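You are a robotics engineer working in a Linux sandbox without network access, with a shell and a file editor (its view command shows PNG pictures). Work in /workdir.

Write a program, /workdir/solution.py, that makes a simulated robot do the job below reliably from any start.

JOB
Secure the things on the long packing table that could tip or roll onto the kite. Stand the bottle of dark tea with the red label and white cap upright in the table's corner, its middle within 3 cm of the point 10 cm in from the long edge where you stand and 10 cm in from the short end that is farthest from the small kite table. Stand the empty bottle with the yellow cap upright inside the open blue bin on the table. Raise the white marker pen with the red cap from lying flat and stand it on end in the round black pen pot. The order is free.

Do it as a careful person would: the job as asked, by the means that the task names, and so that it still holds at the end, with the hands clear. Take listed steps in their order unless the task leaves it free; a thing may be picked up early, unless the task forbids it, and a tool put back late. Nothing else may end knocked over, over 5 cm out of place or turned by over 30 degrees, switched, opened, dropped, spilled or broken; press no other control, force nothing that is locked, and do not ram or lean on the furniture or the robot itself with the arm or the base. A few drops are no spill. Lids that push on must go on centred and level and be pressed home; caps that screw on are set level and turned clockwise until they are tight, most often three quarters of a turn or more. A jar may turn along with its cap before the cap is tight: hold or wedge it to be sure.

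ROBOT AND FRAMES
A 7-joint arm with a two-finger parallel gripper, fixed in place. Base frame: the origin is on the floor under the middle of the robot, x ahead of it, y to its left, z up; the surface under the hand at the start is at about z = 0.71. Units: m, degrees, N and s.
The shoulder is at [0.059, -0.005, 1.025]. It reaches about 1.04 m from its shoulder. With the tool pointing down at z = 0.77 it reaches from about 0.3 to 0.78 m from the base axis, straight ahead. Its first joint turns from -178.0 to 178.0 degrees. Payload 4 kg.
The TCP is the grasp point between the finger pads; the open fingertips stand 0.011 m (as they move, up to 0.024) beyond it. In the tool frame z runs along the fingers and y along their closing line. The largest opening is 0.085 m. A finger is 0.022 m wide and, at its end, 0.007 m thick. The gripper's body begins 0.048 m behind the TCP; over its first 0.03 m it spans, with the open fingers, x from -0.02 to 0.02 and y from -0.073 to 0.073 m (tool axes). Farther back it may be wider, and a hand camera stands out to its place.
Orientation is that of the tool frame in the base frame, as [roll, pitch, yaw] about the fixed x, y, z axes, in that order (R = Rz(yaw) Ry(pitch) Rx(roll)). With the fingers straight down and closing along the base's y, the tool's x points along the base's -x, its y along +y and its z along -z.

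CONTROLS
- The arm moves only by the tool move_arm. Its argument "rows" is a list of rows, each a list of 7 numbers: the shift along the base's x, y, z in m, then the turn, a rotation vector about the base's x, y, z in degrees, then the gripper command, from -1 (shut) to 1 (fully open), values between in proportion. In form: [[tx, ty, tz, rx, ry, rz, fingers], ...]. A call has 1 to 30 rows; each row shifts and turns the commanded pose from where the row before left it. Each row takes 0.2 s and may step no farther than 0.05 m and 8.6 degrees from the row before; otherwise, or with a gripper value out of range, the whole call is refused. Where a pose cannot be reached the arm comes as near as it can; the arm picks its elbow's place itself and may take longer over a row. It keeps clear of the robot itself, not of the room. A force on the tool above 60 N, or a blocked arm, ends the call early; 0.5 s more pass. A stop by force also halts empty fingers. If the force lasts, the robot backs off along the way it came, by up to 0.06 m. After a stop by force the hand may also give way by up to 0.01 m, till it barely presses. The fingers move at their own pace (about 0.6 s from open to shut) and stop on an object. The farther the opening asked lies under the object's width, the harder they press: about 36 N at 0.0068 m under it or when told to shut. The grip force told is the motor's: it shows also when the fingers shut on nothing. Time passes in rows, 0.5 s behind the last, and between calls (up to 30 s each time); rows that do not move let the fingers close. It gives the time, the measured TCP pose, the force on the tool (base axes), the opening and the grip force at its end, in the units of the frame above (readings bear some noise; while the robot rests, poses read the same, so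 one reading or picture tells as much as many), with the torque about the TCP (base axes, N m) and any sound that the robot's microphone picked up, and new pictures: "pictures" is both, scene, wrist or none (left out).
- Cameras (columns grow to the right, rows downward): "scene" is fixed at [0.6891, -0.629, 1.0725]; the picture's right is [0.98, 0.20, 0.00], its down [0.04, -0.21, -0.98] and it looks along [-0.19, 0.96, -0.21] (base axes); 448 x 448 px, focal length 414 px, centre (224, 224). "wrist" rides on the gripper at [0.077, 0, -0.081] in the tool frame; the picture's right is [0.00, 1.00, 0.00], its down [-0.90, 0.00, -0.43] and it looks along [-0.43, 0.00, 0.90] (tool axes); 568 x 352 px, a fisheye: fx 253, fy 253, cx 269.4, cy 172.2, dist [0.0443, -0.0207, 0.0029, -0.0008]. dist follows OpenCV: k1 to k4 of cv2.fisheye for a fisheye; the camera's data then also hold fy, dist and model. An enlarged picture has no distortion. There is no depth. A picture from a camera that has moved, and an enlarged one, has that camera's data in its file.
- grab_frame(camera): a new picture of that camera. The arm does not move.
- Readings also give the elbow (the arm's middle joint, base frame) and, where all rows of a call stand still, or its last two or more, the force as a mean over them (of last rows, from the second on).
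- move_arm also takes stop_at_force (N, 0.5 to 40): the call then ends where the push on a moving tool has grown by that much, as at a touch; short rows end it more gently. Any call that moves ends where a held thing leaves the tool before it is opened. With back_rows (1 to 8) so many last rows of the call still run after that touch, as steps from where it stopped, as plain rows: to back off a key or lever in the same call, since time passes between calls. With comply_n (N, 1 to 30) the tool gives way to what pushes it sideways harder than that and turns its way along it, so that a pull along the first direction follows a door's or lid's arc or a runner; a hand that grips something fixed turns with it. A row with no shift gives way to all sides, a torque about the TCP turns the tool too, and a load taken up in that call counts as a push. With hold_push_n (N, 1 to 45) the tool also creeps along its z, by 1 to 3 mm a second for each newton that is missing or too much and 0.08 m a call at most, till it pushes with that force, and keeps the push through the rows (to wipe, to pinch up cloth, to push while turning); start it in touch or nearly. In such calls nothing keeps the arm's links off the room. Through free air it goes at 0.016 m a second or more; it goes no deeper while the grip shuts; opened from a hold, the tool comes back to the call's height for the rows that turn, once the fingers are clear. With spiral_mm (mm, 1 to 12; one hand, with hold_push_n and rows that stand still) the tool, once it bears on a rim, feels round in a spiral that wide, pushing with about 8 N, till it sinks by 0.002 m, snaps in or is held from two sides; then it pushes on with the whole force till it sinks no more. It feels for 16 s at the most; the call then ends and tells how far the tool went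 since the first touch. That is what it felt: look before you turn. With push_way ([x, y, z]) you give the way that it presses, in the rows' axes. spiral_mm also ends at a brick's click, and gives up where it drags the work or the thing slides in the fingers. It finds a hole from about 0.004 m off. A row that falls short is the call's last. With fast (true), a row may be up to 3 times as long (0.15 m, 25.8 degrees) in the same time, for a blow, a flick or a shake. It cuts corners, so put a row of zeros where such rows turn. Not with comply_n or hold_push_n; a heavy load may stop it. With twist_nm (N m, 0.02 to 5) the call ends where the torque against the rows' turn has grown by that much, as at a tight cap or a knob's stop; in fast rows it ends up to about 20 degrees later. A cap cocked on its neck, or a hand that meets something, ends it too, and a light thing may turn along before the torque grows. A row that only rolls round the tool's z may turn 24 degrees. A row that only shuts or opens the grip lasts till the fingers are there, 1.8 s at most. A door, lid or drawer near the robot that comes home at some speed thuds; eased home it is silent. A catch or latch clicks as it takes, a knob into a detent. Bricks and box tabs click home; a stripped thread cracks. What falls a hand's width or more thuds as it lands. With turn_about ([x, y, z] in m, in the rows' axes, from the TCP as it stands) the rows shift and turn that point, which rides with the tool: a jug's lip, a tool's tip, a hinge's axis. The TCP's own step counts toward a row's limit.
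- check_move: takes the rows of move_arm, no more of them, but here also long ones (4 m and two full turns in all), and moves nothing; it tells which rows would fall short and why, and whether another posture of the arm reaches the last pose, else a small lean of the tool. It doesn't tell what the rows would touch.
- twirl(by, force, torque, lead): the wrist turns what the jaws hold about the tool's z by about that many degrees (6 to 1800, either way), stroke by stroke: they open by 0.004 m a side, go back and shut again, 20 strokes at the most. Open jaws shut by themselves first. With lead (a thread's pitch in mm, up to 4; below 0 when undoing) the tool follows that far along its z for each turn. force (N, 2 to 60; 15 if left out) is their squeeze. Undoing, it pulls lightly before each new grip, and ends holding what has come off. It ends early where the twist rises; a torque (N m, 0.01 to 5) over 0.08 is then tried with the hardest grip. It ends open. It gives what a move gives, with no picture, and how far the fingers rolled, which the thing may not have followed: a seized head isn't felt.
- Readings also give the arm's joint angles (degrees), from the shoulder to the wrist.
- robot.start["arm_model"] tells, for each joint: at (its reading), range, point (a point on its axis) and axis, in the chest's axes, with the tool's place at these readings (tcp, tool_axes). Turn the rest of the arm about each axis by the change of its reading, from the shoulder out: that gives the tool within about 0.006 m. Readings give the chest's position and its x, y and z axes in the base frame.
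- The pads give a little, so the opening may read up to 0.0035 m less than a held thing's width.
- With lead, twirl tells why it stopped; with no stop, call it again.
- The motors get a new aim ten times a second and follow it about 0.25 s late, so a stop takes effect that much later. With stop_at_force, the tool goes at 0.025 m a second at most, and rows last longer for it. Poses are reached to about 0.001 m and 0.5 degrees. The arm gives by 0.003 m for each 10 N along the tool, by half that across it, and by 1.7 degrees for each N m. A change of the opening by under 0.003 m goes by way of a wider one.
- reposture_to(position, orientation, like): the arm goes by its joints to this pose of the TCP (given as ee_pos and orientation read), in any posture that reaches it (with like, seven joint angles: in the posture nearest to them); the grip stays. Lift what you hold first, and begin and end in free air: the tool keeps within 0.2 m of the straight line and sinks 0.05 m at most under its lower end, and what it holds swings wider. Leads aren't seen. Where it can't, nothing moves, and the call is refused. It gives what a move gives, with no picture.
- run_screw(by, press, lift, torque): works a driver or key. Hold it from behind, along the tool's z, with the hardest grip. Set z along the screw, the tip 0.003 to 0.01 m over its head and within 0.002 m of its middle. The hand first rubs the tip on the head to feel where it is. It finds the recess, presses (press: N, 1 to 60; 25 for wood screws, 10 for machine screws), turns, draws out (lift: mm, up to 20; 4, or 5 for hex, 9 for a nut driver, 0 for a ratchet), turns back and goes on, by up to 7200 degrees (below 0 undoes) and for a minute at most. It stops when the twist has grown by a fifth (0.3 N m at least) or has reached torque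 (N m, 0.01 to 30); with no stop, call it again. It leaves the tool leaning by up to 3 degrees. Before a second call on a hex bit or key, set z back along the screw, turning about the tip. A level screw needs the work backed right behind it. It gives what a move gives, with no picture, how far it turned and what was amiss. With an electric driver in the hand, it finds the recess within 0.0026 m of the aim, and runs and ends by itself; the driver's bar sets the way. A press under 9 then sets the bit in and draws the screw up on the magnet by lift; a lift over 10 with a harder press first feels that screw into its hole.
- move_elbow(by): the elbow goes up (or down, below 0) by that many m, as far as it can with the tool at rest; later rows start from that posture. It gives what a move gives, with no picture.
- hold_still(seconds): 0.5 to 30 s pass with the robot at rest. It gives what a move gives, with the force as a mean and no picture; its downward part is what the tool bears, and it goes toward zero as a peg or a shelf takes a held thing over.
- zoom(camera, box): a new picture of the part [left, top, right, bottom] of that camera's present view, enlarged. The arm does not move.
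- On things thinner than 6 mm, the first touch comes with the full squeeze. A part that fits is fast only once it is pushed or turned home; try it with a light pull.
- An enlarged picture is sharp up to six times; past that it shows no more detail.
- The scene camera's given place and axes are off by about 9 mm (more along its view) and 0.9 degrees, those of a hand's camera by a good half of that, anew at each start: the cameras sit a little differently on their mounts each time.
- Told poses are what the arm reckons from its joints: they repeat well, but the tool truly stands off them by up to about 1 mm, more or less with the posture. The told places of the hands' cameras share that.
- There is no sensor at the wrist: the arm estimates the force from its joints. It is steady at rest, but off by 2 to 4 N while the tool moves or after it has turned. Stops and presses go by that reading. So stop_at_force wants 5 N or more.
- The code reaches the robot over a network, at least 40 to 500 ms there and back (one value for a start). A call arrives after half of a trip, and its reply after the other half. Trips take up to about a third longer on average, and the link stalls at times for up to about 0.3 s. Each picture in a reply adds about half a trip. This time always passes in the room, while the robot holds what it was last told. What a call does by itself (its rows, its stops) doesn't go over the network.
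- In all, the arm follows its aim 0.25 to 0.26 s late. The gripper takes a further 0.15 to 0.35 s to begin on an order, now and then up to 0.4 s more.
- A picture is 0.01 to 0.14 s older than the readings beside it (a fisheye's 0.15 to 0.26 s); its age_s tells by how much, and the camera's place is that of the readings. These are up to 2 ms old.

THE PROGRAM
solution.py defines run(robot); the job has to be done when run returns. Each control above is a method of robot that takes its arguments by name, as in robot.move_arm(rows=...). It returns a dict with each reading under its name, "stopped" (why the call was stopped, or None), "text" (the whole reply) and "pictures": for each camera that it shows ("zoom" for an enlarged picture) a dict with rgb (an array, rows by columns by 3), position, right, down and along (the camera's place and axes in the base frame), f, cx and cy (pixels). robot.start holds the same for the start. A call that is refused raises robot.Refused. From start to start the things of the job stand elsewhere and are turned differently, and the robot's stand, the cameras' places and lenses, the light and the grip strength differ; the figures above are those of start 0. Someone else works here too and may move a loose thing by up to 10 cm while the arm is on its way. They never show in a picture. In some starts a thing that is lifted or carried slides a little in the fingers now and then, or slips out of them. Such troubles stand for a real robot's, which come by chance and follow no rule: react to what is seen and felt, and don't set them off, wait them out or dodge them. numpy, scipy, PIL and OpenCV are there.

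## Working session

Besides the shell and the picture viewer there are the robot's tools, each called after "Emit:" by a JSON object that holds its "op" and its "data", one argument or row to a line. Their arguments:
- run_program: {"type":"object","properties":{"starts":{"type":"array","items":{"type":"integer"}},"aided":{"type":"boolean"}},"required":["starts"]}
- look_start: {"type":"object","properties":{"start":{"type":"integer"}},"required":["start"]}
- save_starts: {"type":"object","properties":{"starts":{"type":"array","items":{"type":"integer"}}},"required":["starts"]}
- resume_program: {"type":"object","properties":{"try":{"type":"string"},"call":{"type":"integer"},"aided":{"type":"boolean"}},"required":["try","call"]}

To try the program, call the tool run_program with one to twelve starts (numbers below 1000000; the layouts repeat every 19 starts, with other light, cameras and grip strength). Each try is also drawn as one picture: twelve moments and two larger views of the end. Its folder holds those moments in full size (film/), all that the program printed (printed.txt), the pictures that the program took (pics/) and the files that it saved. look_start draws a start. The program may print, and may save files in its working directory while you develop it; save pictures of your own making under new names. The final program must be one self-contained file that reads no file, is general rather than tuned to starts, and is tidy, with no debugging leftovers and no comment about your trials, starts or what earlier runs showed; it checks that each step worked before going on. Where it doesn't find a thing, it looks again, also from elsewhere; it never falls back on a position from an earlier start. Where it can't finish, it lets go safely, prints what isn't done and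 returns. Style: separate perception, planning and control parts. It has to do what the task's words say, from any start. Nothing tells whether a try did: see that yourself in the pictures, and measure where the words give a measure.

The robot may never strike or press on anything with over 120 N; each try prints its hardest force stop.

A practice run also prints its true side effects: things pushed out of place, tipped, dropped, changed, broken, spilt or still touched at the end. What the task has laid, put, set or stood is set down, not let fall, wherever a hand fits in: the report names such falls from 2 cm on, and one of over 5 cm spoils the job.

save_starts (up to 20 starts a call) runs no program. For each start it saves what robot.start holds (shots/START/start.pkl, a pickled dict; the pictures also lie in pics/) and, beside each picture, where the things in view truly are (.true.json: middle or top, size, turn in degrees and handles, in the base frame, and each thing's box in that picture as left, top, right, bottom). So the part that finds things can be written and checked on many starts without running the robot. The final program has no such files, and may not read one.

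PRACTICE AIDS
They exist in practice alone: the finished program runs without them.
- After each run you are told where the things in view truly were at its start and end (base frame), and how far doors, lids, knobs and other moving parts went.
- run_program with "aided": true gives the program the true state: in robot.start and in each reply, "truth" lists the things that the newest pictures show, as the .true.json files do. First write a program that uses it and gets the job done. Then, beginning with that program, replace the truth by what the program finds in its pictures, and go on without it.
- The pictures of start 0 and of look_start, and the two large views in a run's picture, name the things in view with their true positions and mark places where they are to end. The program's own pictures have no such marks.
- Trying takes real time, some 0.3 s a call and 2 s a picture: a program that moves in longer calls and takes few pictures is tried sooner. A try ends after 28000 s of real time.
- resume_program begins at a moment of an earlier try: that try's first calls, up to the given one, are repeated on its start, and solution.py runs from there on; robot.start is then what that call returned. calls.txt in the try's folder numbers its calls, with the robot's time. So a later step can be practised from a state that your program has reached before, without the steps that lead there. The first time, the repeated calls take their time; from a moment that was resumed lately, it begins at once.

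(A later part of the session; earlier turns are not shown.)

```bash
cd /workdir/dev && cat p1b_see.py
```

```text
WOOD, YELLOW, WHITE, PALE, RED, PINK, BROWN, BLUE, DARK, VISIBLE = range(10)


def ramp(values, zero, one):
    return np.clip((values - zero) / (one - zero), 0.0, 1.0)


def colour_classes(rgb):
    """Each pixel's share in each colour, once exposure and cast are evened out by the table's wood."""
    logs = np.log(cv2.GaussianBlur(rgb.astype(np.float32), None, 0.6) + 2)
    red, warm = logs[..., 0] - logs[..., 1], logs[..., 1] - logs[..., 2]
    wood = (red > 0.15) & (red < 0.5) & (warm > 0.33) & (warm < 0.8) & (rgb[..., 0] > 60) & (rgb[..., 0] < 253)
    reference = np.median(logs[wood], axis=0) if wood.mean() > 0.005 else np.log([190.0, 142.0, 87.0])
    logs = logs - reference + np.log([1.0, 0.78, 0.49])
    red, warm = logs[..., 0] - logs[..., 1], logs[..., 1] - logs[..., 2]
    bright = np.exp(logs.max(axis=2))
    grey = ramp(np.abs(red), 0.22, 0.1) * ramp(np.abs(warm), 0.26, 0.12)
    return [
        ramp(warm, 0.12, 0.24) * ramp(red, 0.07, 0.14) * ramp(red, 0.48, 0.38) * ramp(bright, 0.45, 0.65),
        ramp(warm, 0.25, 0.45) * ramp(red - 0.06 * warm, 0.16, 0.08),
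        grey * ramp(bright, 0.4, 1.0),
        grey * ramp(bright, 0.3, 0.55),
        ramp(red, 0.35, 0.6) * ramp(warm, 0.35, 0.15) * ramp(warm, -0.16, -0.06),
        ramp(red, 0.35, 0.65) * ramp(warm, 0.1, -0.05) * ramp(bright, 0.5, 0.7),
        ramp(red, 0.03, 0.16) * ramp(warm, 0.38, 0.24) * ramp(warm, -0.2, -0.1) * ramp(bright, 0.9, 0.7),
        ramp(warm, -0.12, -0.32) * ramp(red, 0.05, -0.1),
        ramp(bright, 0.85, 0.45) * ramp(warm, 0.5, 0.25) * ramp(warm, -0.3, -0.15) * ramp(red, 0.35, 0.22)]


def finger_shadow(view, pose, opening):
    """Which pixels the gripper hides."""
    height, width = view.rgb.shape[:2]
    pixels = np.stack(np.meshgrid(np.arange(1.5, width, 4), np.arange(1.5, height, 4)), axis=-1)
    rays, eye = view.rays(pixels) @ pose.axes, (view.eye - pose.at) @ pose.axes
    tip, side = fingertip_reach(opening), opening / 2
    boxes = [([-0.013, side - 0.002, tip - 0.04], [0.013, side + 0.014, tip + 0.002]),
             ([-0.02, side - 0.012, -0.05], [0.02, side + 0.034, tip - 0.036]),
             ([-0.03, 0.0, -0.1], [0.022, 0.076, -0.045])]
    hidden = np.zeros(pixels.shape[:2], bool)
    for box, mirror in itertools.product(boxes, ([1, 1, 1], [1, -1, 1])):
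        hits = (np.multiply(box, mirror) - eye) / (rays[..., None, :] + 1e-12)
        hidden |= hits.min(axis=-2).max(axis=-1) < hits.max(axis=-2).min(axis=-1)
    return cv2.resize(hidden.astype(np.float32), (width, height)) > 0


class Sight(View):
    """A view sorted into colours."""

    def __init__(self, reading, mount):
        super().__init__(reading["pictures"]["wrist"], mount)
        height, width = self.rgb.shape[:2]
        visible = self.shows(np.stack(np.meshgrid(np.arange(width), np.arange(height)), axis=-1))
        visible &= ~finger_shadow(self, Pose.of_reading(reading), reading["gripper_width"])
        self.colours = np.stack([c * visible for c in colour_classes(self.rgb)] + [visible], axis=0).astype(np.float32)

    def colour(self, which, points):
        """The colour's share at points in space, and whether they are in sight."""
        pixels = self.project(points)
        return sample(self.colours[which], pixels), sample(self.colours[VISIBLE], pixels) > 0.99


def mean_of(values, weights, axis=-1):
    return (values * weights).sum(axis=axis) / (np.sum(weights * np.ones_like(values), axis=axis) + 1e-6)


def climb(score, start, spread, rounds=6, count=120):
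    """Maximise a score that takes many guesses at once, by ever finer sampling round the best."""
    chance = np.random.default_rng(0)
    best = np.array(start, float)
    for _ in range(rounds):
        guesses = best + spread * np.r_[np.zeros((1, len(best))), chance.normal(size=(count, len(best)))]
        best = guesses[np.argmax(score(guesses))]
        spread = np.multiply(spread, 0.6)
    return best


def find_table(sights, z):
    """The near long edge and the left short end; the kite table stands beyond the right end."""
    def contrast(points, inward, gap):
        steps, seen = [], []
        for sight in sights:
            (inner, a), (outer, b) = (sight.colour(WOOD, points + s * gap * inward) for s in (1, -1))
            steps.append(inner - outer)
            seen.append(a & b & (((sight.eye - points) * inward).sum(axis=-1) > -0.05))
        steps, seen = np.concatenate(steps, axis=-1), np.concatenate(seen, axis=-1)
        return (steps * seen).sum(axis=-1) / (seen.sum(axis=-1) + 10)

    def edges(guesses, gap):
        inward, along = level(guesses[:, :1]), level(guesses[:, :1] - 90)
        corner = z * UP + guesses[:, 1, None, None] * inward + guesses[:, 2, None, None] * along
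        marks = np.linspace(0.02, 1.0, 50)[:, None]
        return contrast(corner + 0.8 * marks * along, inward, gap), contrast(corner + 0.5 * marks * inward, along, gap)

    guesses = np.array(list(itertools.product(np.arange(-90, 120, 2.0), np.arange(0.15, 0.75, 0.012), [-0.3])))
    best = guesses[np.argmax(edges(guesses, 0.015)[0])]
    guesses = best * [1, 1, 0] + np.arange(-0.9, 0.3, 0.005)[:, None] * UP
    best = guesses[np.argmax(edges(guesses, 0.015)[1])]
    for gap in (0.008, 0.003):
        best = climb(lambda g: np.add(*edges(g, gap)), best, [100 * gap, gap, gap])
    if np.min(edges(best[None], 0.008)) < 0.4:
        return None
    inward, along = level(best[0]), level(best[0] - 90)
    return Table(z * UP + best[1] * inward + best[2] * along, along, inward)


@dataclass(frozen=True)
class Band:
    """A coloured stretch of a round thing. A band that ends the thing shows its end face too."""
    colour: int
    start: float
    end: float
    radius: float
    weight: float = 1.0
    faces: bool = False
    ring: bool = False


CAP = (BOTTLE_HEIGHT - CAP_HEIGHT, BOTTLE_HEIGHT, CAP_RADIUS)
LABEL = (0.12, 0.166, 0.031)
BANDS = {
    "tea": (Band(PINK, *LABEL), Band(WHITE, *CAP, faces=True), Band(BROWN, 0.01, 0.118, 0.031, 0.7)),
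    "empty": (Band(YELLOW, *CAP, faces=True), Band(WHITE, *LABEL, 0.7)),
    "pen": (Band(PALE, 0.008, 0.089, 0.0085), Band(RED, 0.091, PEN_LENGTH, 0.0098, faces=True),
            Band(RED, 0.0, 0.008, 0.008, 0.25, faces=True)),
    "pot": (Band(DARK, 0.0, 0.006, POT_RADIUS, faces=True),
            Band(DARK, POT_HEIGHT - 0.004, POT_HEIGHT, POT_RADIUS, faces=True, ring=True)),
}


def outline_fit(sight, colour, inner, outer, filling, counts=1.0):
    """How well a colour fills an outline and stops at it, and how much of the outline is in sight."""
    (inside, a), (outside, b) = sight.colour(colour, inner), sight.colour(colour, outer)
    edge = mean_of(np.clip(inside - outside, 0, None), (a & b) * counts)
    return 0.65 * edge + 0.35 * mean_of(*sight.colour(colour, filling)), mean_of(a & b, counts)


def round_fit(sight, kind, feet, axes, gap):
    """The fit of many placings of a round thing to one sight, and the weight of that sight."""
    turn = np.radians([0, 30, -30, 60, -60] * 2 + [90, -90] * 3)[:, None]
    end = np.array([1.0] * 5 + [-1.0] * 5 + [0.0] * 6)[:, None]
    along = end + np.array([0.0] * 10 + [-0.7, -0.7, 0.0, 0.0, 0.7, 0.7])[:, None]
    feet, axes = feet[:, None], axes[:, None]
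    logs, weights, shown = [], [], []
    for band in BANDS[kind]:
        half = (band.end - band.start) / 2
        middle = feet + (band.start + half) * axes
        toward = unit(sight.eye - middle)
        facing = (toward * axes).sum(axis=-1, keepdims=True)
        side = unit(np.cross(axes, toward) + 1e-9)
        front, ahead = np.cross(side, axes), np.cross(toward, side)
        far_rim = band.faces & (end * facing > 0) & ((half < 0.01) | (end > 0))
        rim = middle + half * along * axes + band.radius * (np.sin(turn) * side + np.where(far_rim, -1, 1) * np.cos(turn) * front)
        outward = unit(np.sin(turn) * side * np.where(end == 0, 1, np.abs(facing)) + end * np.cos(turn) * ahead)
        step = np.maximum(gap, 1.3 * np.linalg.norm(sight.eye - middle, axis=-1, keepdims=True) / sight.focal[0])
        inner = rim - np.minimum(step, 0.0015 if band.ring else 0.6 * band.radius) * outward
        filling = inner if band.ring else (rim[:, ::2] + rim.mean(axis=1, keepdims=True)) / 2
        fit, seen = outline_fit(sight, band.colour, inner, rim + step * outward, filling)
        aslant = np.sqrt(np.clip(1 - facing[:, 0, 0] ** 2, 0, 1))
        logs.append(np.log(fit + 0.03))
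        weights.append(band.weight * np.maximum(band.faces, ramp(aslant, 0.25, 0.6)))
        shown.append(ramp(seen, 0.2, 0.7))
    logs, weights, shown = np.array(logs), np.array(weights), np.array(shown)
    return np.exp(mean_of(logs, weights * shown, 0)) - 0.03, ramp(mean_of(shown, weights, 0), 0.6, 0.9)


def bin_fit(sight, feet, axes, gap):
    """The fit of many placings of the bin's box to one sight, and the weight of that sight."""
    frames = np.stack([axes, np.cross(UP, axes), np.broadcast_to(UP, axes.shape)], axis=1)
    half = np.array([BIN_LENGTH, BIN_WIDTH, BIN_HEIGHT]) / 2
    normals = np.r_[np.eye(3), -np.eye(3)]
    first, second, along = map(np.array, zip(*[
        (a, b, share * np.cross(a, b)) for a, b in itertools.combinations(normals, 2) if a @ b == 0
        for share in (-0.8, -0.3, 0.3, 0.8)]))
    middle = feet[:, None] + half[2] * UP
    edge = (first + second + along) * half
    low_front = np.all(first + second == [1, 0, 1], axis=1)
    rim = middle + edge @ frames
    toward = sight.eye - rim
    on_outline = ((first @ frames) * toward).sum(axis=-1) * ((second @ frames) * toward).sum(axis=-1) < 0
    across = np.cross(unit(along) @ frames, unit(toward)) + 1e-9
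    outward = unit(across) * np.sign((across * (rim - middle)).sum(axis=-1, keepdims=True))
    counts = on_outline * ~low_front * np.linalg.norm(across, axis=-1) * (np.abs(unit(along)) @ half)
    fit, seen = outline_fit(sight, BLUE, rim - gap * outward, rim + gap * outward, (rim[:, ::3] + middle) / 2, counts)
    return fit, ramp(seen, 0.45, 0.75)


def fit_of(sights, kind, feet, axes, gap=0.003):
    """Fit from 0 to 1 of placings to the sights that show them."""
    if kind == "bin":
        fits, weights = np.transpose([bin_fit(s, feet, axes, 2.5 * gap) for s in sights], (1, 0, 2))
    else:
        fits, weights = np.transpose([round_fit(s, kind, feet, axes, gap) for s in sights], (1, 0, 2))
    return (fits * weights).sum(axis=0) / np.maximum(weights.sum(axis=0), min(len(sights), 1.5))


def rest_axes(kind, stance):
    """The ways in which a thing's axis may point."""
    if stance == "leaning":
        return np.array([np.cos(t) * UP + np.sin(t) * level(b) for t in np.radians(np.arange(12, 100, 7))
                         for b in np.linspace(0, 360, int(48 * np.sin(t)), endpoint=False)])
    if kind == "bin":
        return level(np.arange(0.0, 360.0, 12.0))
    return UP[None] if stance == "standing" else level(np.arange(0.0, 360.0, 7.5))


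def likely_points(sights, colour, points, spacing, count):
    """The points, some way apart, at which the sights agree best on a colour."""
    shares, seen = np.transpose([s.colour(colour, points) for s in sights], (1, 0, 2))
    score = shares.sum(axis=0) / np.maximum(seen.sum(axis=0), min(len(sights), 1.5))
    order = np.argsort(-score)[:int((score > 0.25).sum())]
    _, first = np.unique(np.floor(points[order] / spacing).astype(int), axis=0, return_index=True)
    return points[order[np.sort(first)[:count]]]


def refine(sights, thing, stance, gaps=(0.005, 0.002)):
    """(fit, thing) with the thing shifted and turned a little to where it fits best."""
    free = {"standing": [1, 1, 0, thing.kind == "bin", 0], "lying": [1, 1, 0, 1, 0], "leaning": [1] * 5}[stance]
    arm = 0.0 if thing.kind == "bin" else 0.7 * thing.length
    turning = np.array([np.cross(UP, level(bearing(thing.axis))), UP])
    turning[1] = np.cross(thing.axis, turning[0])

    def placed(guesses):
        axes = unit(thing.axis + 10 * guesses[:, 3:] @ turning)
        return thing.foot + guesses[:, :3] + arm * (thing.axis - axes), axes

    best = np.zeros(5)
    for gap in gaps:
        spread = np.multiply(free, gap * (2.5 if thing.kind == "bin" else 1.0))
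        best = climb(lambda g: fit_of(sights, thing.kind, *placed(g), gap), best, spread, 4, 25 * sum(free))
    feet, axes = placed(best[None])
    return float(fit_of(sights, thing.kind, feet, axes)[0]), Thing(thing.kind, feet[0], axes[0])


def search(sights, table, kind, stance, near=None, radius=0.15):
    """(fit, thing) for the best placing in that stance, near a point or anywhere within reach."""
    step = {"bin": 0.02, "pen": 0.005}.get(kind, 0.007)
    centre, radius = (SHOULDER, 1.0) if near is None else (near, radius)
    points = grid(at_height(centre, table.z), radius, step).reshape(-1, 3)
    points = points[(table.margin(points) > 0) & (np.linalg.norm(points[:, :2] - centre[:2], axis=1) < radius)]
    if kind == "bin":
        colour, offset, girth, heights = BLUE, 0.0, 0.0, [0.0]
    else:
        band = next(b for b in BANDS[kind] if b.faces or stance != "standing")
        colour, offset, girth = band.colour, (band.start + band.end) / 2, OUTLINES[kind][0][1]
        heights = {"standing": [offset], "lying": [girth], "leaning": np.arange(girth / 2, offset + 0.02, 0.008)}[stance]
    axes = rest_axes(kind, stance)
    points = np.concatenate([points + h * UP for h in heights])
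    points = likely_points(sights, colour, points, 1.4 * step, (40000 if stance == "leaning" else 5000) // (len(axes) + 3))
    feet, axes = (points[:, None] - offset * axes).reshape(-1, 3), np.tile(axes, (len(points), 1))
    if stance == "leaning":
        resting = np.abs(feet[:, 2] - girth * np.hypot(axes[:, 0], axes[:, 1]) - table.z - 0.004) < 0.012
        feet, axes = feet[resting], axes[resting]
    if not len(feet):
        return 0.0, None
    fits = fit_of(sights, kind, feet, axes, 0.007)
    found = []
    while len(found) < 3 and fits.max() > 0.6 * max([0.2] + [fit for fit, _ in found]):
        i = int(np.argmax(fits))
        found.append(refine(sights, Thing(kind, feet[i], axes[i]), stance))
        fits[np.linalg.norm(feet - feet[i], axis=1) + 0.05 * np.linalg.norm(axes - axes[i], axis=1) < 0.035] = 0
    return max(found, key=lambda f: f[0], default=(0.0, None))


def pen_in_pot(sights, pot):
    """(fit, pen) for the best placing of the pen on end in the pot, either way up."""
    floor = pot.foot + POT_FLOOR * UP
    feet = grid(floor, 0.027, 0.009).reshape(-1, 3)
    feet = feet[np.linalg.norm(feet - floor, axis=1) < 0.03]
    axes = unit(feet + POT_HEIGHT * UP - feet[:, None]).reshape(-1, 3)
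    feet = np.repeat(feet, len(feet), axis=0)
    feet, axes = np.r_[feet, feet + PEN_LENGTH * axes], np.r_[axes, -axes]
    best = np.argsort(-fit_of(sights, "pen", feet, axes, 0.005))[:3]
    return max((refine(sights, Thing("pen", feet[i], axes[i]), "leaning", (0.003,)) for i in best), key=lambda f: f[0])


def held_pen(sight, pose, pen):
    """(fit, pen) after the pen may have swung and slid between the fingers; `pen` is in the tool frame."""
    pivot = pen.foot + ((0.02 * UP - pen.foot) @ pen.axis) * pen.axis

    def placed(guesses):
        swing = Rotation.from_euler("y", guesses[:, :1], degrees=True)
        return pivot + swing.apply(pen.foot - pivot + guesses[:, 1:] * pen.axis), swing.apply(pen.axis)

    def fits(guesses, gap):
        feet, axes = placed(guesses)
        fit = fit_of([sight], "pen", pose.at + feet @ pose.axes.T, axes @ pose.axes.T, gap)
        return fit - np.abs(guesses) @ [0.0005, 1.5]

    guesses = np.array(list(itertools.product(np.arange(-60, 61, 2.0), np.arange(-0.02, 0.021, 0.004))))
    best = climb(lambda g: fits(g, 0.0015), guesses[np.argmax(fits(guesses, 0.003))], [2, 0.002], 4, 60)
    feet, axes = placed(best[None])
    return float(fits(best[None], 0.003)[0]), Thing("pen", feet[0], axes[0])
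```

```bash
cd /workdir/dev && cat p2_plan.py p3_ctrl.py
```

```text
# ======================================================================================
# Planning
# ======================================================================================

def fingertip_reach(opening):
    """How far the fingertips stand beyond the TCP; the linkage pushes them out as they shut."""
    return float(np.sqrt(0.0571 ** 2 - (opening / 2 - 0.0053) ** 2)) - 0.0323


def posture(pose):
    """Approximate joint angles, elbow and wrist of the elbow-up posture; None if out of reach."""
    axes = pose.axes
    wrist = pose.at - WRIST_TO_TCP * axes[:, 2]
    span = np.linalg.norm(wrist - SHOULDER)
    if not 0.28 < span < UPPER_ARM + FOREARM - 0.005 or apart(wrist, SHOULDER) < 0.17:
        return None
    outward = level(azimuth(wrist))
    sideways = np.cross(UP, outward)
    bend = np.arccos((span ** 2 - UPPER_ARM ** 2 - FOREARM ** 2) / (2 * UPPER_ARM * FOREARM))
    pitch = np.arccos((wrist - SHOULDER)[2] / span) - np.arctan2(FOREARM * np.sin(bend), UPPER_ARM + FOREARM * np.cos(bend))
    elbow = SHOULDER + UPPER_ARM * (np.sin(pitch) * outward + np.cos(pitch) * UP)
    forearm = unit(wrist - elbow)
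    hinge = np.cross(forearm, axes[:, 2])
    joints = [azimuth(wrist), np.degrees(pitch), 0.0, np.degrees(bend),
              np.degrees(np.arctan2(np.cross(hinge, sideways) @ forearm, hinge @ sideways)),
              angle_between(forearm, axes[:, 2]),
              np.degrees(np.arctan2(hinge @ axes[:, 0], -hinge @ axes[:, 1]))]
    return np.array(joints), elbow, wrist


def strain(pose):
    """0 for a comfortable pose, growing toward the joints' ends, infinite beyond them."""
    found = posture(pose)
    if found is None:
        return np.inf
    q = np.abs(found[0])
    room = np.array([q[3] - 12, 140 - q[3], 150 - q[4], q[5] - 12, 113 - q[5], 165 - q[6]])
    return np.inf if room.min() < 0 else float(np.sum(np.clip(1 - room / 25, 0, None) ** 2))


def hand_boxes(opening):
    """Boxes (middles, half sizes) that enclose the hand, in the tool frame."""
    tip, side = fingertip_reach(opening), opening / 2
    knuckle = 0.055 + 0.018 * opening / FULL_OPENING
    spans = np.array([
        [(-0.011, 0.011), (-side - 0.012, side + 0.012), (tip - 0.04, tip)],
        [(-0.02, 0.02), (-side - 0.03, side + 0.03), (-0.05, tip - 0.038)],
        [(-0.02, 0.02), (-knuckle, knuckle), (-0.10, -0.045)],
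        [(-0.045, 0.045), (-0.045, 0.045), (-0.26, -0.078)],
        [(-0.062, 0.0), (-0.03, 0.03), (-0.135, -0.078)],
        [(0.0, 0.102), (-0.018, 0.018), (-0.125, -0.073)],
        [(0.0, 0.085), (-0.048, 0.048), (-0.175, -0.135)]])
    return spans.mean(axis=2), np.diff(spans, axis=2)[..., 0] / 2


def distance_to_segment(points, a, b):
    share = np.clip((points - a) @ (b - a) / ((b - a) @ (b - a)), 0, 1)
    return np.linalg.norm(points - a - share[:, None] * (b - a), axis=1)


class Space:
    """Clearances between the arm and the table with the given things on it."""
    CORNERS = np.array(list(itertools.product((-1, 1), repeat=3)))

    def __init__(self, table_z, things):
        self.table_z = table_z
        self.points = np.concatenate([t.surface() for t in things] + [np.zeros((1, 3))])

    def clearance(self, pose, opening=FULL_OPENING, load=None):
        """Least gap of hand, forearm and load (a Thing in the tool frame). Fingers may near the table."""
        found = posture(pose)
        if found is None:
            return -1.0
        _, elbow, wrist = found
        axes = pose.axes
        middles, halves = hand_boxes(opening)
        local = (self.points - pose.at) @ axes
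        outside = np.clip(np.abs(local[:, None] - middles) - halves, 0, None)
        corners = middles[2:, None] + halves[2:, None] * self.CORNERS
        gaps = [np.sqrt((outside ** 2).sum(axis=2).min()),
                distance_to_segment(self.points, elbow, wrist).min() - 0.07,
                (corners @ axes[2]).min() + pose.at[2] - self.table_z,
                wrist[2] - 0.07 - self.table_z]
        if load is not None:
            gaps.append(distance_to_segment(local, load.foot, load.head).min() - OUTLINES[load.kind][0][1])
        return float(min(gaps))


def blend(a, b, share, arc=False):
    """The pose part of the way from a to b, on a straight line or an arc round the shoulder."""
    def mix(u, v):
        return u + share * (v - u)
    at = mix(a.at, b.at)
    if arc:
        reach = mix(apart(a.at, SHOULDER), apart(b.at, SHOULDER))
        at = at_height(SHOULDER + reach * level(mix(azimuth(a.at), azimuth(b.at))), at[2])
    return Pose(at, azimuth(at) + mix(a.twist, b.twist), mix(a.lean, b.lean), mix(a.roll, b.roll))


def arcs(poses):
    """Closely spaced poses along arcs through the given ones, without the first."""
    path = []
    for a, b in zip(poses, poses[1:]):
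        turn = max(abs(a.twist - b.twist), abs(a.lean - b.lean))
        count = int(max(np.linalg.norm(a.at - b.at) / 0.025, turn / 8)) + 1
        path += [blend(a, b, (i + 1) / count, arc=True) for i in range(count)]
    return path


def raised(pose, z):
    """The pose taken up to a height and drawn in as far as the arm's reach demands."""
    high = replace(pose, at=at_height(pose.at, max(z, pose.at[2])))
    options = [high.shifted(-back * level(azimuth(pose.at))) for back in np.arange(0, 0.25, 0.015)]
    return next((p for p in options if strain(p) < 0.6), min(options, key=strain))


def plan_transit(space, start, goal, opening=FULL_OPENING, load=None):
    """A path through free air: direct where that is clear, else over the top of everything."""
    top = space.table_z + BOTTLE_HEIGHT + 0.08 + (0.0 if load is None else 0.6 * load.length)

    def ways_up(pose):
        over = raised(pose, top)
        easy = Pose(at_height(SHOULDER + 0.5 * level(azimuth(pose.at)), top), pose.heading)
        return [], [over], [easy], [over, easy], [raised(pose, pose.at[2] + 0.08), easy]

    routes = [up + down[::-1] for up, down in itertools.product(ways_up(start), ways_up(goal))]
    paths = sorted((arcs([start, *vias, goal]) for vias in routes), key=len)
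    wanted = min(0.05, *(space.clearance(p, opening, load) - 0.004 for p in (start, goal)))
    best, best_gap = None, 0.004
    for path in paths:
        if any(np.isinf(strain(p)) for p in path[2:]):
            continue
        gap = min(space.clearance(p, opening, load) for p in path)
        if gap >= wanted:
            return path
        if gap > best_gap:
            best, best_gap = path, gap
    return best


def crowding(gap):
    """Cost of passing things at the given gap."""
    return np.inf if gap < 0.005 else 4 * max(0.0, 1 - gap / 0.045) ** 2


def plan_view(space, target, distance, near, avoid=()):
    """A pose from which the camera sees the target from above, clear of the fingers."""
    options = []
    for twist, lean, extra in itertools.product(range(-120, 121, 30), range(-10, 51, 10), (0.0, 0.06, 0.12)):
        pose = Pose(target, azimuth(target) + twist, lean)
        sight = pose.axes @ unit(np.array([-0.25, 0.0, 1.0]))
        pose = pose.shifted(-(distance + extra) * sight - pose.axes @ CAMERA_IN_TOOL)
        cost = strain(pose) + (angle_between(sight, -UP) / 20) ** 2 + abs(pose.twist - near.twist) / 200 + 8 * extra
        cost += sum(5 * max(0.0, 1 - angle_between(sight, other) / 25) for other in avoid)
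        options.append((cost, pose))
    options.sort(key=lambda option: option[0])
    return next((p for cost, p in options if np.isfinite(cost) and space.clearance(p) > 0.04), None)


@dataclass(frozen=True)
class Grasp:
    """Where to shut the fingers, where to wait just short of that, and the opening on the way in."""
    pose: Pose
    ready: Pose
    opening: float


def plan_cap_grasp(space, bottle, spot, lift):
    """Hold an upright bottle by its cap, in a way that also serves at the spot where it goes."""
    opening, best = 0.07, (np.inf, None)
    for twist, lean in itertools.product(range(-90, 91, 15), range(0, 56, 5)):
        pose = Pose(bottle.head - UP * CAP_HEIGHT / 2, azimuth(bottle.foot) + twist, lean)
        pose = pose.shifted(-0.006 * pose.axes[:, 2])
        ready = pose.shifted(-0.06 * pose.axes[:, 2])
        down = Pose(spot + UP * (pose.at - bottle.foot)[2], azimuth(spot) + twist, lean)
        cost = abs(twist) / 90 + lean / 40
        cost += max(strain(p) for p in (pose, ready, pose.shifted(lift * UP), down, down.shifted(lift * UP)))
        if cost < best[0]:
            cost += crowding(min(space.clearance(p, opening) for p in (pose, ready, down)))
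            best = min(best, (cost, Grasp(pose, ready, opening)), key=lambda option: option[0])
    return best[1]


def in_tool(thing, pose):
    return Thing(thing.kind, (thing.foot - pose.at) @ pose.axes, thing.axis @ pose.axes)


def in_room(load, pose):
    return Thing(load.kind, pose.at + pose.axes @ load.foot, pose.axes @ load.axis)


def standing_pose(load, spot, heading):
    """The tool pose with the given heading in which the load stands upright on the spot."""
    x, y, z = load.axis
    pose = Pose(spot, heading, np.degrees(np.arctan2(x, -z)), -np.degrees(np.arcsin(y)))
    return pose.shifted(-pose.axes @ load.foot)


def plan_stand(space, load, spot, lift, opening, twist):
    """(cost, pose) of the best way to lower the load upright on the spot and to draw back."""
    best = (np.inf, None)
    for turn in range(-165, 166, 15):
        pose = standing_pose(load, spot, azimuth(spot) + turn)
        poses = (pose, pose.shifted(lift / 2 * UP), pose.shifted(lift * UP), pose.shifted(-0.06 * pose.axes[:, 2]))
        cost = max(strain(p) for p in poses) + abs(pose.twist - twist) / 300
        if cost < best[0]:
            cost += crowding(min(space.clearance(p, opening) for p in poses))
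            best = min(best, (cost, pose), key=lambda option: option[0])
    return best


def plan_pen_grasp(space, space_at_pot, pen, spot):
    """Hold the lying pen near one end with the hand aslant, so that it can be turned upright."""
    opening, best = 0.042, (np.inf, None, None)
    turned = Thing("pen", pen.head, -pen.axis)
    for way, lean in itertools.product((1, -1), range(0, 51, 10)):
        stand_cost = None
        for held, roll in itertools.product((pen, turned), (0, -5, 5, -10, 10, -15, 15, -20, 20)):
            pose = Pose(held.head - 0.019 * held.axis, bearing(-way * held.axis), way * lean, roll)
            axes = pose.axes
            tip = np.array([-0.011 * way * min(1.0, lean / 40), 0.0, fingertip_reach(2 * PEN_RADIUS)])
            pose = pose.shifted(-axes @ tip)
            drop = abs(axes[2, 0]) * (0.011 - abs(tip[0])) + abs(axes[2, 1]) * (PEN_RADIUS + 0.007)
            sink = PEN_RADIUS - 0.0015 - drop
            plunge = Pose(pose.at, pose.heading, 0.0, roll).axes[:, 2]
            pose = pose.shifted(plunge * sink / -plunge[2])
            ready = pose.shifted(-0.045 * plunge)
            cost = max(strain(pose), strain(ready)) + (roll / 10) ** 2 + abs(lean - 40) / 40
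            cost += 0.5 * (way < 0) + 0.1 * (held is turned)
            if cost >= best[0]:
                continue
            cost += crowding(min(space.clearance(p, opening) for p in (pose, ready)) + 0.01)
            if stand_cost is None:
                stand_cost = plan_stand(space_at_pot, in_tool(held, pose), spot, POT_HEIGHT + 0.03, opening, 0.0)[0]
            if cost + stand_cost < best[0]:
                best = (cost + stand_cost, Grasp(pose, ready, opening if abs(roll) < 8 else 0.032), held)
    return best[1:]


def plan_carry(space, table, start, goal):
    """Places for a bottle's foot from start to goal: above the table, round things or else over them."""
    tops = cKDTree(space.points[:, :2])
    reach = BOTTLE_RADIUS + 0.025
    direct = goal - start
    side = np.cross(UP, level(bearing(direct)))
    vias = [start + share * direct + offset * side for share in (0.15, 0.5, 0.85) for offset in np.arange(-0.24, 0.25, 0.03)]
    best = (np.inf, None)
    for via in vias:
        legs = [np.linspace(a, b, int(apart(a, b) / 0.01) + 2) for a, b in ((start, via), (via, goal))]
        line = np.concatenate([legs[0], legs[1][1:]])
        near = tops.query_ball_point(line[:, :2], reach)
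        line[:, 2] = [space.points[i, 2].max(initial=table.z) + 0.025 for i in near]
        steps = np.r_[0, np.linalg.norm(np.diff(line[:, :2], axis=0), axis=1)]
        gone = np.cumsum(steps)
        line[:, 2] = np.minimum(np.maximum.accumulate(line[:, 2]), np.maximum.accumulate(line[::-1, 2])[::-1])
        line[:, 2] = (line[:, 2] - 3 * np.clip(np.abs(gone[:, None] - gone) - 0.01, 0, None)).max(axis=1)
        radius = np.linalg.norm(line[:, :2] - SHOULDER[:2], axis=1)
        risk = 1 + 25 * (line[:, 2] - table.z) + 200 * np.clip(0.07 - table.margin(line), 0, None)
        risk += 40 * np.clip(reach + 0.03 - tops.query(line[:, :2])[0], 0, None)
        risk += 1000 * np.clip(radius - max(radius[0], radius[-1], 0.6), 0, None)
        best = min(best, (float(risk @ steps), line), key=lambda option: option[0])
    return best[1]


# ======================================================================================
# Control
# ======================================================================================

class Setback(Exception):
    """A step did not work out; the job goes on from a new look at the table."""


class Arm:
    """Moves the tool along paths and works the fingers."""
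    ROW_TIME, MAX_ROWS = 0.2, 30

    def __init__(self, robot):
        self.robot = robot
        self.reading = robot.start
        self.fingers = 1.0

    @property
    def pose(self):
        return Pose.of_reading(self.reading)

    @property
    def opening(self):
        return self.reading["gripper_width"]

    def follow(self, path, speed=0.2, turn_speed=36.0, **stops):
        """Go through the poses, easing in and out. Returns why the arm stopped early, or None."""
        poses = [self.pose, *path]
        turns = Rotation.from_matrix([p.axes for p in poses])
        shifts = np.linalg.norm(np.diff([p.at for p in poses], axis=0), axis=1)
        swings = np.degrees((turns[1:] * turns[:-1].inv()).magnitude())
        clock = np.r_[0, np.cumsum(np.maximum(shifts / speed, swings / turn_speed) + 1e-6)]
        calls = int(clock[-1] / (self.ROW_TIME * (self.MAX_ROWS - 3))) + 1
        count = int(clock[-1] / calls / self.ROW_TIME) + 3
        pace = np.minimum(np.minimum(np.arange(1, count + 1), np.arange(count, 0, -1)), 3)
        for call in range(calls):
            marks = np.interp((call + np.cumsum(pace) / pace.sum()) * clock[-1] / calls, clock, np.arange(len(poses)))
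            legs = np.minimum(marks.astype(int), len(poses) - 2)
            aims = [self.pose] + [blend(poses[i], poses[i + 1], mark - i) for i, mark in zip(legs, marks)]
            self.reading = self.robot.move_arm(rows=[self._row(a, b) for a, b in zip(aims, aims[1:])], **stops)
            if self.reading["stopped"]:
                return self.reading["stopped"]
        return None

    def _row(self, a, b):
        turn = Rotation.from_matrix(b.axes @ a.axes.T).as_rotvec(degrees=True)
        return [*(b.at - a.at).tolist(), *turn.tolist(), self.fingers]

    def travel(self, path, **how):
        """Follow a path that has to be gone to its end."""
        if path is None:
            raise Setback("no clear way for the arm")
        stopped = self.follow(path, **how)
        if stopped:
            raise Setback(f"the move ended early ({stopped})")
        if np.linalg.norm(self.pose.at - path[-1].at) > 0.012:
            raise Setback("the arm fell short of its aim")

    def set_opening(self, opening):
        self.fingers = float(np.clip(2 * opening / FULL_OPENING - 1, -1, 1))
        self.reading = self.robot.move_arm(rows=[[0.0] * 6 + [self.fingers]] * 3)

    def rest(self, seconds=0.5):
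        self.reading = self.robot.hold_still(seconds=seconds)

    def reposture(self, pose):
        """Go by the joints into the elbow-up posture that the plans assume."""
        orientation = Rotation.from_matrix(pose.axes).as_euler("xyz", degrees=True)
        self.reading = self.robot.reposture_to(position=pose.at.tolist(), orientation=orientation.tolist(),
                                               like=posture(pose)[0].tolist())
```

```bash
cd /workdir/dev && cat x_aided.py x_log.py common.py mont.py; ls /workdir /workdir/runs 2>/dev/null | head -50; nproc
```

```text
def job(robot):
    arm=Arm(robot); W={}; TZ=0.71
    def look(tag, target=None, size=0.1):
        robot.tag=tag
        arm.reading=r=robot.move_arm(rows=[[0.0]*6+[arm.fingers]],pictures='wrist')
        bs=[t for t in r['truth'] if t['name']=='empty bottle']
        old=dict(W)
        for i,t in enumerate(bs):
            c=np.array(t['centre'])
            if len(bs)==2: k=('tea','empty')[i]
            elif 'tea' in W: k=min(('tea','empty'),key=lambda k:apart(W[k].foot,c))
            else: continue
            W[k]=Thing(k,at_height(c,t['foot_top_z'][0]),UP if t['tilt']<20 else level(t['yaw']))
        for t in r['truth']:
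            if t['name']=='marker pen': a=level(t['yaw']); W['pen']=Thing('pen',np.array(t['centre'])-a*PEN_LENGTH/2,a)
            if t['name']=='pen pot': W['pot']=Thing('pot',at_height(t['centre'],TZ),UP)
            if 'bin' in t['name']: W['bin']=Thing('bin',at_height(t.get('centre',t.get('top')),TZ),level(t['yaw']+90))
            if t['name']=='packing table front':
                a,b=level(-45.),level(45.); T[:]=[Table(np.array(t['top'])-.75*a-.13*b,a,b)]
        print(tag,'t',r['time'],'w',r['gripper_width'],'F',r['force'],[(t['name'][:6],t['centre'],t['tilt']) for t in r['truth'] if t.get('tilt',0)>1], [(k,np.round(W[k].foot-old[k].foot,3).tolist()) for k in old if np.linalg.norm(W[k].foot-old[k].foot)>.003])
        if target is not None:
            if isinstance(target,str): target=W[target].head if target in('tea','empty') else W[target].middle
            c=r['pictures']['wrist']; d=target-c['position']; v=np.array([d@c['right'],d@c['down'],d@c['along']])
            th=np.arctan2(np.hypot(*v[:2]),v[2]); uv=v[:2]/np.hypot(*v[:2])*th*253+[c['cx'],c['cy']]; h=min(130,253*size/np.linalg.norm(d))
            robot.zoom(camera='wrist',box=[int(max(0,uv[0]-h)),int(max(0,uv[1]-h)),int(min(568,uv[0]+h)),int(min(352,uv[1]+h))])
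    T=[]
    def space(*skip): return Space(TZ,[t for k,t in W.items() if k not in skip])
    def P(az,r,z,tw,lean): return Pose(at_height(SHOULDER+r*level(float(az)),z),az+tw,lean)
    arm.reposture(P(35,.47,1.25,0,25)); look('s0',np.array([.65,.45,TZ]),.25)
    for i,p in enumerate([P(8,.56,1.2,55,25),P(36,.6,1.1,100,5),P(70,.52,1.2,-55,18)]):
        arm.travel(arcs([arm.pose,p])); look(f's{i+1}',np.array([.6,.42,TZ]),.25)
    table=T[0]
    def view(tag,target,d,size):
        p=plan_view(space(),target,d,arm.pose); arm.travel(plan_transit(space(),arm.pose,p)); look(tag,target,size)
    for k in ('empty','tea'):
      for attempt in range(3):
        try:
            if k=='empty': view('v_bin',W['bin'].middle,.4,.2)
            else: view('v_corner',table.corner_spot,.45,.2)
            if not W[k].upright: view('lying_'+k,W[k].middle,.35,.16); break
            spot=lambda: W['bin'].foot+BIN_FLOOR*UP if k=='empty' else table.corner_spot
            view('v_'+k,W[k].head,.22,.06)
            for _ in range(3):
                b=W[k]; g=plan_cap_grasp(space(k),b,spot(),.16)
                arm.fingers=2*g.opening/FULL_OPENING-1
                arm.travel(plan_transit(space(),arm.pose,g.ready,g.opening)); look('r_'+k,k,.04)
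                if apart(b.foot,W[k].foot)<.003: break
            print('grasp',g.pose)
            arm.travel([g.pose],speed=.06); arm.set_opening(0); look('g_'+k)
            load=in_tool(W[k],arm.pose); tw=arm.pose.twist
            arm.travel([arm.pose.shifted(.025*UP)],speed=.06); look('l_'+k,k,.05)
            line=plan_carry(space(k),table,at_height(W[k].foot,TZ),spot())
            arm.travel([standing_pose(load,p,azimuth(p)+tw) for p in line],speed=.12); W[k]=in_room(load,arm.pose); look('c_'+k,k,.05)
            down=standing_pose(load,spot(),azimuth(spot())+tw)
            arm.travel([down.shifted(.02*UP)],speed=.1)
            print('touch',arm.follow([down.shifted(-.005*UP)],speed=.015,stop_at_force=6),arm.pose.at-down.at,arm.reading['force']); look('d_'+k)
            arm.set_opening(g.opening)
            arm.travel([arm.pose.shifted(-.06*arm.pose.axes[:,2])],speed=.08); look('o_'+k,k,.04)
            break
        except Setback as e:
            print('SETBACK',k,e); look('x_'+k); arm.set_opening(.085); arm.follow([raised(arm.pose,1.15)]); look('x2_'+k)
    for attempt in range(3):
        try:
            view('v_pot',W['pot'].head,.28,.09)
            view('v_pen',W['pen'].middle,.3,.1)
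            for _ in range(3):
                b=W['pen']; g,held=plan_pen_grasp(space('pen'),space('pen','pot'),b,W['pot'].foot+POT_FLOOR*UP)
                arm.fingers=2*g.opening/FULL_OPENING-1
                arm.travel(plan_transit(space('pen'),arm.pose,g.ready,g.opening)); look('r_pen','pen',.09)
                if apart(b.foot,W['pen'].foot)<.003: break
            print('grasp',g.pose,posture(g.pose)[0].round())
            arm.travel([g.pose],speed=.03,stop_at_force=8); print(arm.reading['joint angles'],arm.pose,arm.reading['force']); arm.set_opening(0); look('g_pen')
            load=in_tool(held,arm.pose)
            arm.travel([g.ready],speed=.06); look('l_pen',in_room(load,arm.pose).middle,.09)
            c,down=plan_stand(space('pen','pot'),load,W['pot'].foot+POT_FLOOR*UP,POT_HEIGHT+.03,g.opening,arm.pose.twist)
            print('stand',c,down,posture(down)[0].round())
            arm.travel(plan_transit(space('pen'),arm.pose,down.shifted((POT_HEIGHT+.02)*UP),.02,load),speed=.15); look('c_pen','pot',.1)
            down=standing_pose(load,W['pot'].foot+POT_FLOOR*UP,down.heading)
            arm.travel([down.shifted((POT_HEIGHT+.02)*UP),down.shifted(.025*UP)],speed=.06)
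            print('touch',arm.follow([down.shifted(-.008*UP)],speed=.015,stop_at_force=5),arm.pose.at-down.at,arm.reading['force'],arm.reading['joint angles']); look('d_pen')
            arm.set_opening(g.opening)
            arm.travel([arm.pose.shifted(-.06*arm.pose.axes[:,2])],speed=.06); look('o_pen','pot',.1)
            del W['pen']; arm.fingers=1.
            view('e_pot',W['pot'].head,.28,.09)
            break
        except Setback as e:
            print('SETBACK pen',e); look('x_pen'); arm.set_opening(.085); arm.follow([raised(arm.pose,1.15)]); look('x2_pen')
    arm.travel(plan_transit(space('pen'),arm.pose,P(60,.5,1.2,-30,18))); look('e0')
    arm.travel(plan_transit(space('pen'),arm.pose,P(20,.5,1.22,20,25))); look('e1')


class _Logged:
    def __init__(s, robot):
        s._r=robot; s.start=robot.start; s.Refused=robot.Refused; s.tag=''; s.log=[('start','start',{},robot.start)]
    def __getattr__(s,name):
        f=getattr(s._r,name)
        def call(**kw):
            r=f(**kw); s.log.append((s.tag,name,kw,r))
            extra={k:v for k,v in r.items() if k not in ('stopped','text','time','ee_pos','orientation','force','ft_torque','gripper_width','grip_force','joint angles','elbow','chest position','chest axes','pictures','truth','taken') and 'mean' not in k and 'joints allow' not in k}
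            if name=='move_arm' and (r['stopped'] or extra): print('   [call',len(s.log)-1,'t',r.get('time'),r['stopped'],extra,r['ee_pos'],r['gripper_width'],']')
            return r
        return call

def run(robot, _job=globals().get('job') or globals().get('run')):
    import pickle
    np.set_printoptions(precision=4,suppress=True,linewidth=200)
    L=_Logged(robot)
    import io,contextlib,traceback
    buf=io.StringIO()
    try:
        with contextlib.redirect_stdout(buf): _job(L)
    except Exception:
        buf.write(traceback.format_exc()); print(traceback.format_exc()[-400:])
    finally:
        pickle.dump(L.log,open('log.pkl','wb')); open('out.txt','w').write(buf.getvalue())
import pickle,glob,sys,time,os
from mont import load,grid as montage
import numpy as np
np.set_printoptions(precision=3,suppress=True,linewidth=200)
for f in sorted(glob.glob('/workdir/dev/p[0-9]*.py')): exec(compile(open(f).read(),f,'exec'))
RUNS=[f'004_start{i}' for i in range(3)]+[f'005_start{i}' for i in range(3,15)]
def frames(run):
    """yield tag, reading, truth dict (accumulated), zoom"""
    W={}; log=load(run); out=[]
    for i,(tag,name,kw,r) in enumerate(log):
        if 'wrist' not in r.get('pictures',{}): continue
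        tr=r.get('truth',[]); bs=[t for t in tr if t['name']=='empty bottle']; lids=[np.array(t['centre']) for t in tr if t['name']=='lid']
        for j,t in enumerate(bs):
            c=np.array(t['centre'])
            if len(bs)==2: k=('tea','empty')[j]
            elif 'tea' in W: k=min(('tea','empty'),key=lambda k:apart(W[k].middle,c))
            else: continue
            ax=UP
            if t['tilt']>3:
                l=[l for l in lids if abs(np.linalg.norm(l-c)-.109)<.004]
                if not l: continue
                ax=unit(l[0]-c)
            W[k]=Thing(k,c-.113*ax,ax)
        for t in tr:
            if t['name']=='marker pen': a=level(float(t['yaw'])) if t['foot_top_z'][1]-t['foot_top_z'][0]<.05 else UP; W['pen']=Thing('pen',np.array(t['centre'])-a*PEN_LENGTH/2,a)
            if t['name']=='pen pot': W['pot']=Thing('pot',at_height(t['centre'],.71),UP)
            if 'bin' in t['name']: W['bin']=Thing('bin',at_height(t.get('centre',t.get('top')),.71),level(t['yaw']-90.))
            if t['name']=='packing table front': a,b=level(-45.),level(45.); W['table']=Table(np.array(t['top'])-.75*a-.13*b,a,b)
        z=log[i+1][3]['pictures'].get('zoom') if i+1<len(log) else None
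        out.append((tag,r,dict(W),z))
    return out
import pickle,cv2,numpy as np,sys
def load(run):
    return pickle.load(open(f'/workdir/runs/{run}/log.pkl','rb'))
def grid(ims,cols,w,h,name='/workdir/dev/v.png'):
    out=[]
    for t,x in ims:
        s=min(w/x.shape[1],h/x.shape[0]); y=cv2.resize(np.ascontiguousarray(x),None,fx=s,fy=s,interpolation=cv2.INTER_AREA if s<1 else cv2.INTER_CUBIC)[:h,:w]
        c=np.zeros((h,w,3),np.uint8); c[:y.shape[0],:y.shape[1]]=y; cv2.putText(c,str(t),(3,14),0,.5,(0,255,0),1); out.append(c)
    while len(out)%cols: out.append(out[0]*0)
    cv2.imwrite(name,np.vstack([np.hstack(out[i:i+cols]) for i in range(0,len(out),cols)])[...,::-1])
if __name__=='__main__':
    runs=sys.argv[1].split(','); cam=sys.argv[2]; tags=sys.argv[3].split(','); ims=[]
    for run in runs:
        for i,(tag,name,kw,r) in enumerate(load(run)):
            if cam in r.get('pictures',{}) and (tags==['all'] or tag in tags or str(i) in tags): ims.append((f'{run[9:]} {i} {tag}',r['pictures'][cam]['rgb']))
    w=int(sys.argv[5]); grid(ims,int(sys.argv[4]),w,w if cam!='wrist' else w*352//568)
/workdir:
dev
pics
runs
shots
solution.py
start0

/workdir/runs:
002_start4
003_start0
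003_start3
004_start0
004_start1
004_start2
005_start10
005_start11
005_start12
005_start13
005_start14
005_start3
005_start4
005_start5
005_start6
005_start7
005_start8
005_start9
2
```

```bash
cd /workdir/dev && python3 mont.py 005_start3,005_start4,005_start6,005_start7,005_start8,005_start9 wrist l_empty,c_empty,l_pen,c_pen 4 400 && cat t_close.py t_see.py t_slide.py
```

```text
from t_see import *
for run in RUNS:
    o=run[9:]; fr=frames(run); S={}
    for tag,r,W,z in fr:
        if tag in S or len(W)<6: continue
        s=S[tag]=Sight(r,M[run][0]); k=tag[2:]
        if tag in('c_empty','l_empty'): k='bin'
        elif tag in('c_pen','d_pen'): k='pot'
        elif tag[:2] not in('v_','r_') or k=='corner': k=None
        if k:
            f,th=search([s],W['table'],k,'lying' if k=='pen' else 'standing',W[k].middle+[.03,.04,0]); o+=f'|{tag[:3]} {f:.2f} {err(th,W[k])}'.replace(' 0.',' .')
        P=Pose.of_reading(r)
        if tag=='g_pen': L=in_tool(W['pen'],P)
        if tag in('l_pen','c_pen'):
            f,h=held_pen(s,P,L); o+=f'|H {f:.2f} {angle_between(h.axis,L.axis):.0f}'
    fr={f[0]:f for f in fr}; S={k:Sight(fr[k][1],M[run][0]) for k in('o_pen','e_pot','e0','e1','v_pot','s0','s3') if k in fr}
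    for c in (('o_pen','e_pot'),('e0','e1'),('e_pot',),('v_pot',),('s0','s3')):
        if all(x in S for x in c): o+=f' P{pen_in_pot([S[x] for x in c],W["pot"])[0]:.2f}'
    print(o.replace(' 0.',' .'))
from common import *
M=pickle.load(open('mounts.pkl','rb'))
def err(a,b):
    if a is None: return 'none'
    ang=angle_between(a.axis,b.axis); ang=min(ang,180-ang) if a.kind=='bin' else ang
    return f'{np.linalg.norm(a.middle-b.middle)*1e3:.1f}'+(f'/{ang:.0f}' if a.kind in('bin','pen') else '')
if __name__=='__main__':
  for run in RUNS:
    fr=[f for f in frames(run) if f[0] in('s0','s1','s2','s3')]; W=fr[-1][2]
    t=time.time(); S=[Sight(f[1],M[run][0]) for f in fr]
    T=find_table(S,.71); o=f'{run[9:]:3} {((T.corner_spot-W["table"].corner_spot)*1e3)[:2].round(1)}'
    for k,st in (('tea','standing'),('empty','standing'),('pen','lying'),('pot','standing'),('bin','standing')):
        f,th=search(S,T,k,st); o+=f' | {k} {f:.2f} {err(th,W[k])}'
    o+=' || '+' '.join(f'{search(S,T,k,st)[0]:.2f}' for k in('tea','empty') for st in('lying','leaning'))
    print(o,round(time.time()-t,1))
from common import *
for run in (sys.argv[1:] or RUNS):
    ref=None
    for tag,r,W,z in frames(run):
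        if tag[:2] not in('g_','l_','c_','d_'): continue
        k=tag[2:]; P=Pose.of_reading(r)
        names=['marker pen'] if k=='pen' else ['empty bottle','lid']
        cur=[]
        for n in names:
            c=[t for t in r['truth'] if t['name']==n and np.linalg.norm(t['centre']-P.at)<.13]
            if c: t=min(c,key=lambda t:np.linalg.norm(t['centre']-P.at)); cur.append((t['centre']-P.at)@P.axes*1e3)
        if len(cur)<len(names): continue
        cur=np.array(cur)
        if tag[0]=='g': ref=cur
        elif ref is not None and ref.shape==cur.shape and np.abs(cur-ref).max()>2.5: print(run,tag,(cur-ref).round(0).tolist(),t['tilt'],r['gripper_width'],round(P.lean)); ref=cur
```

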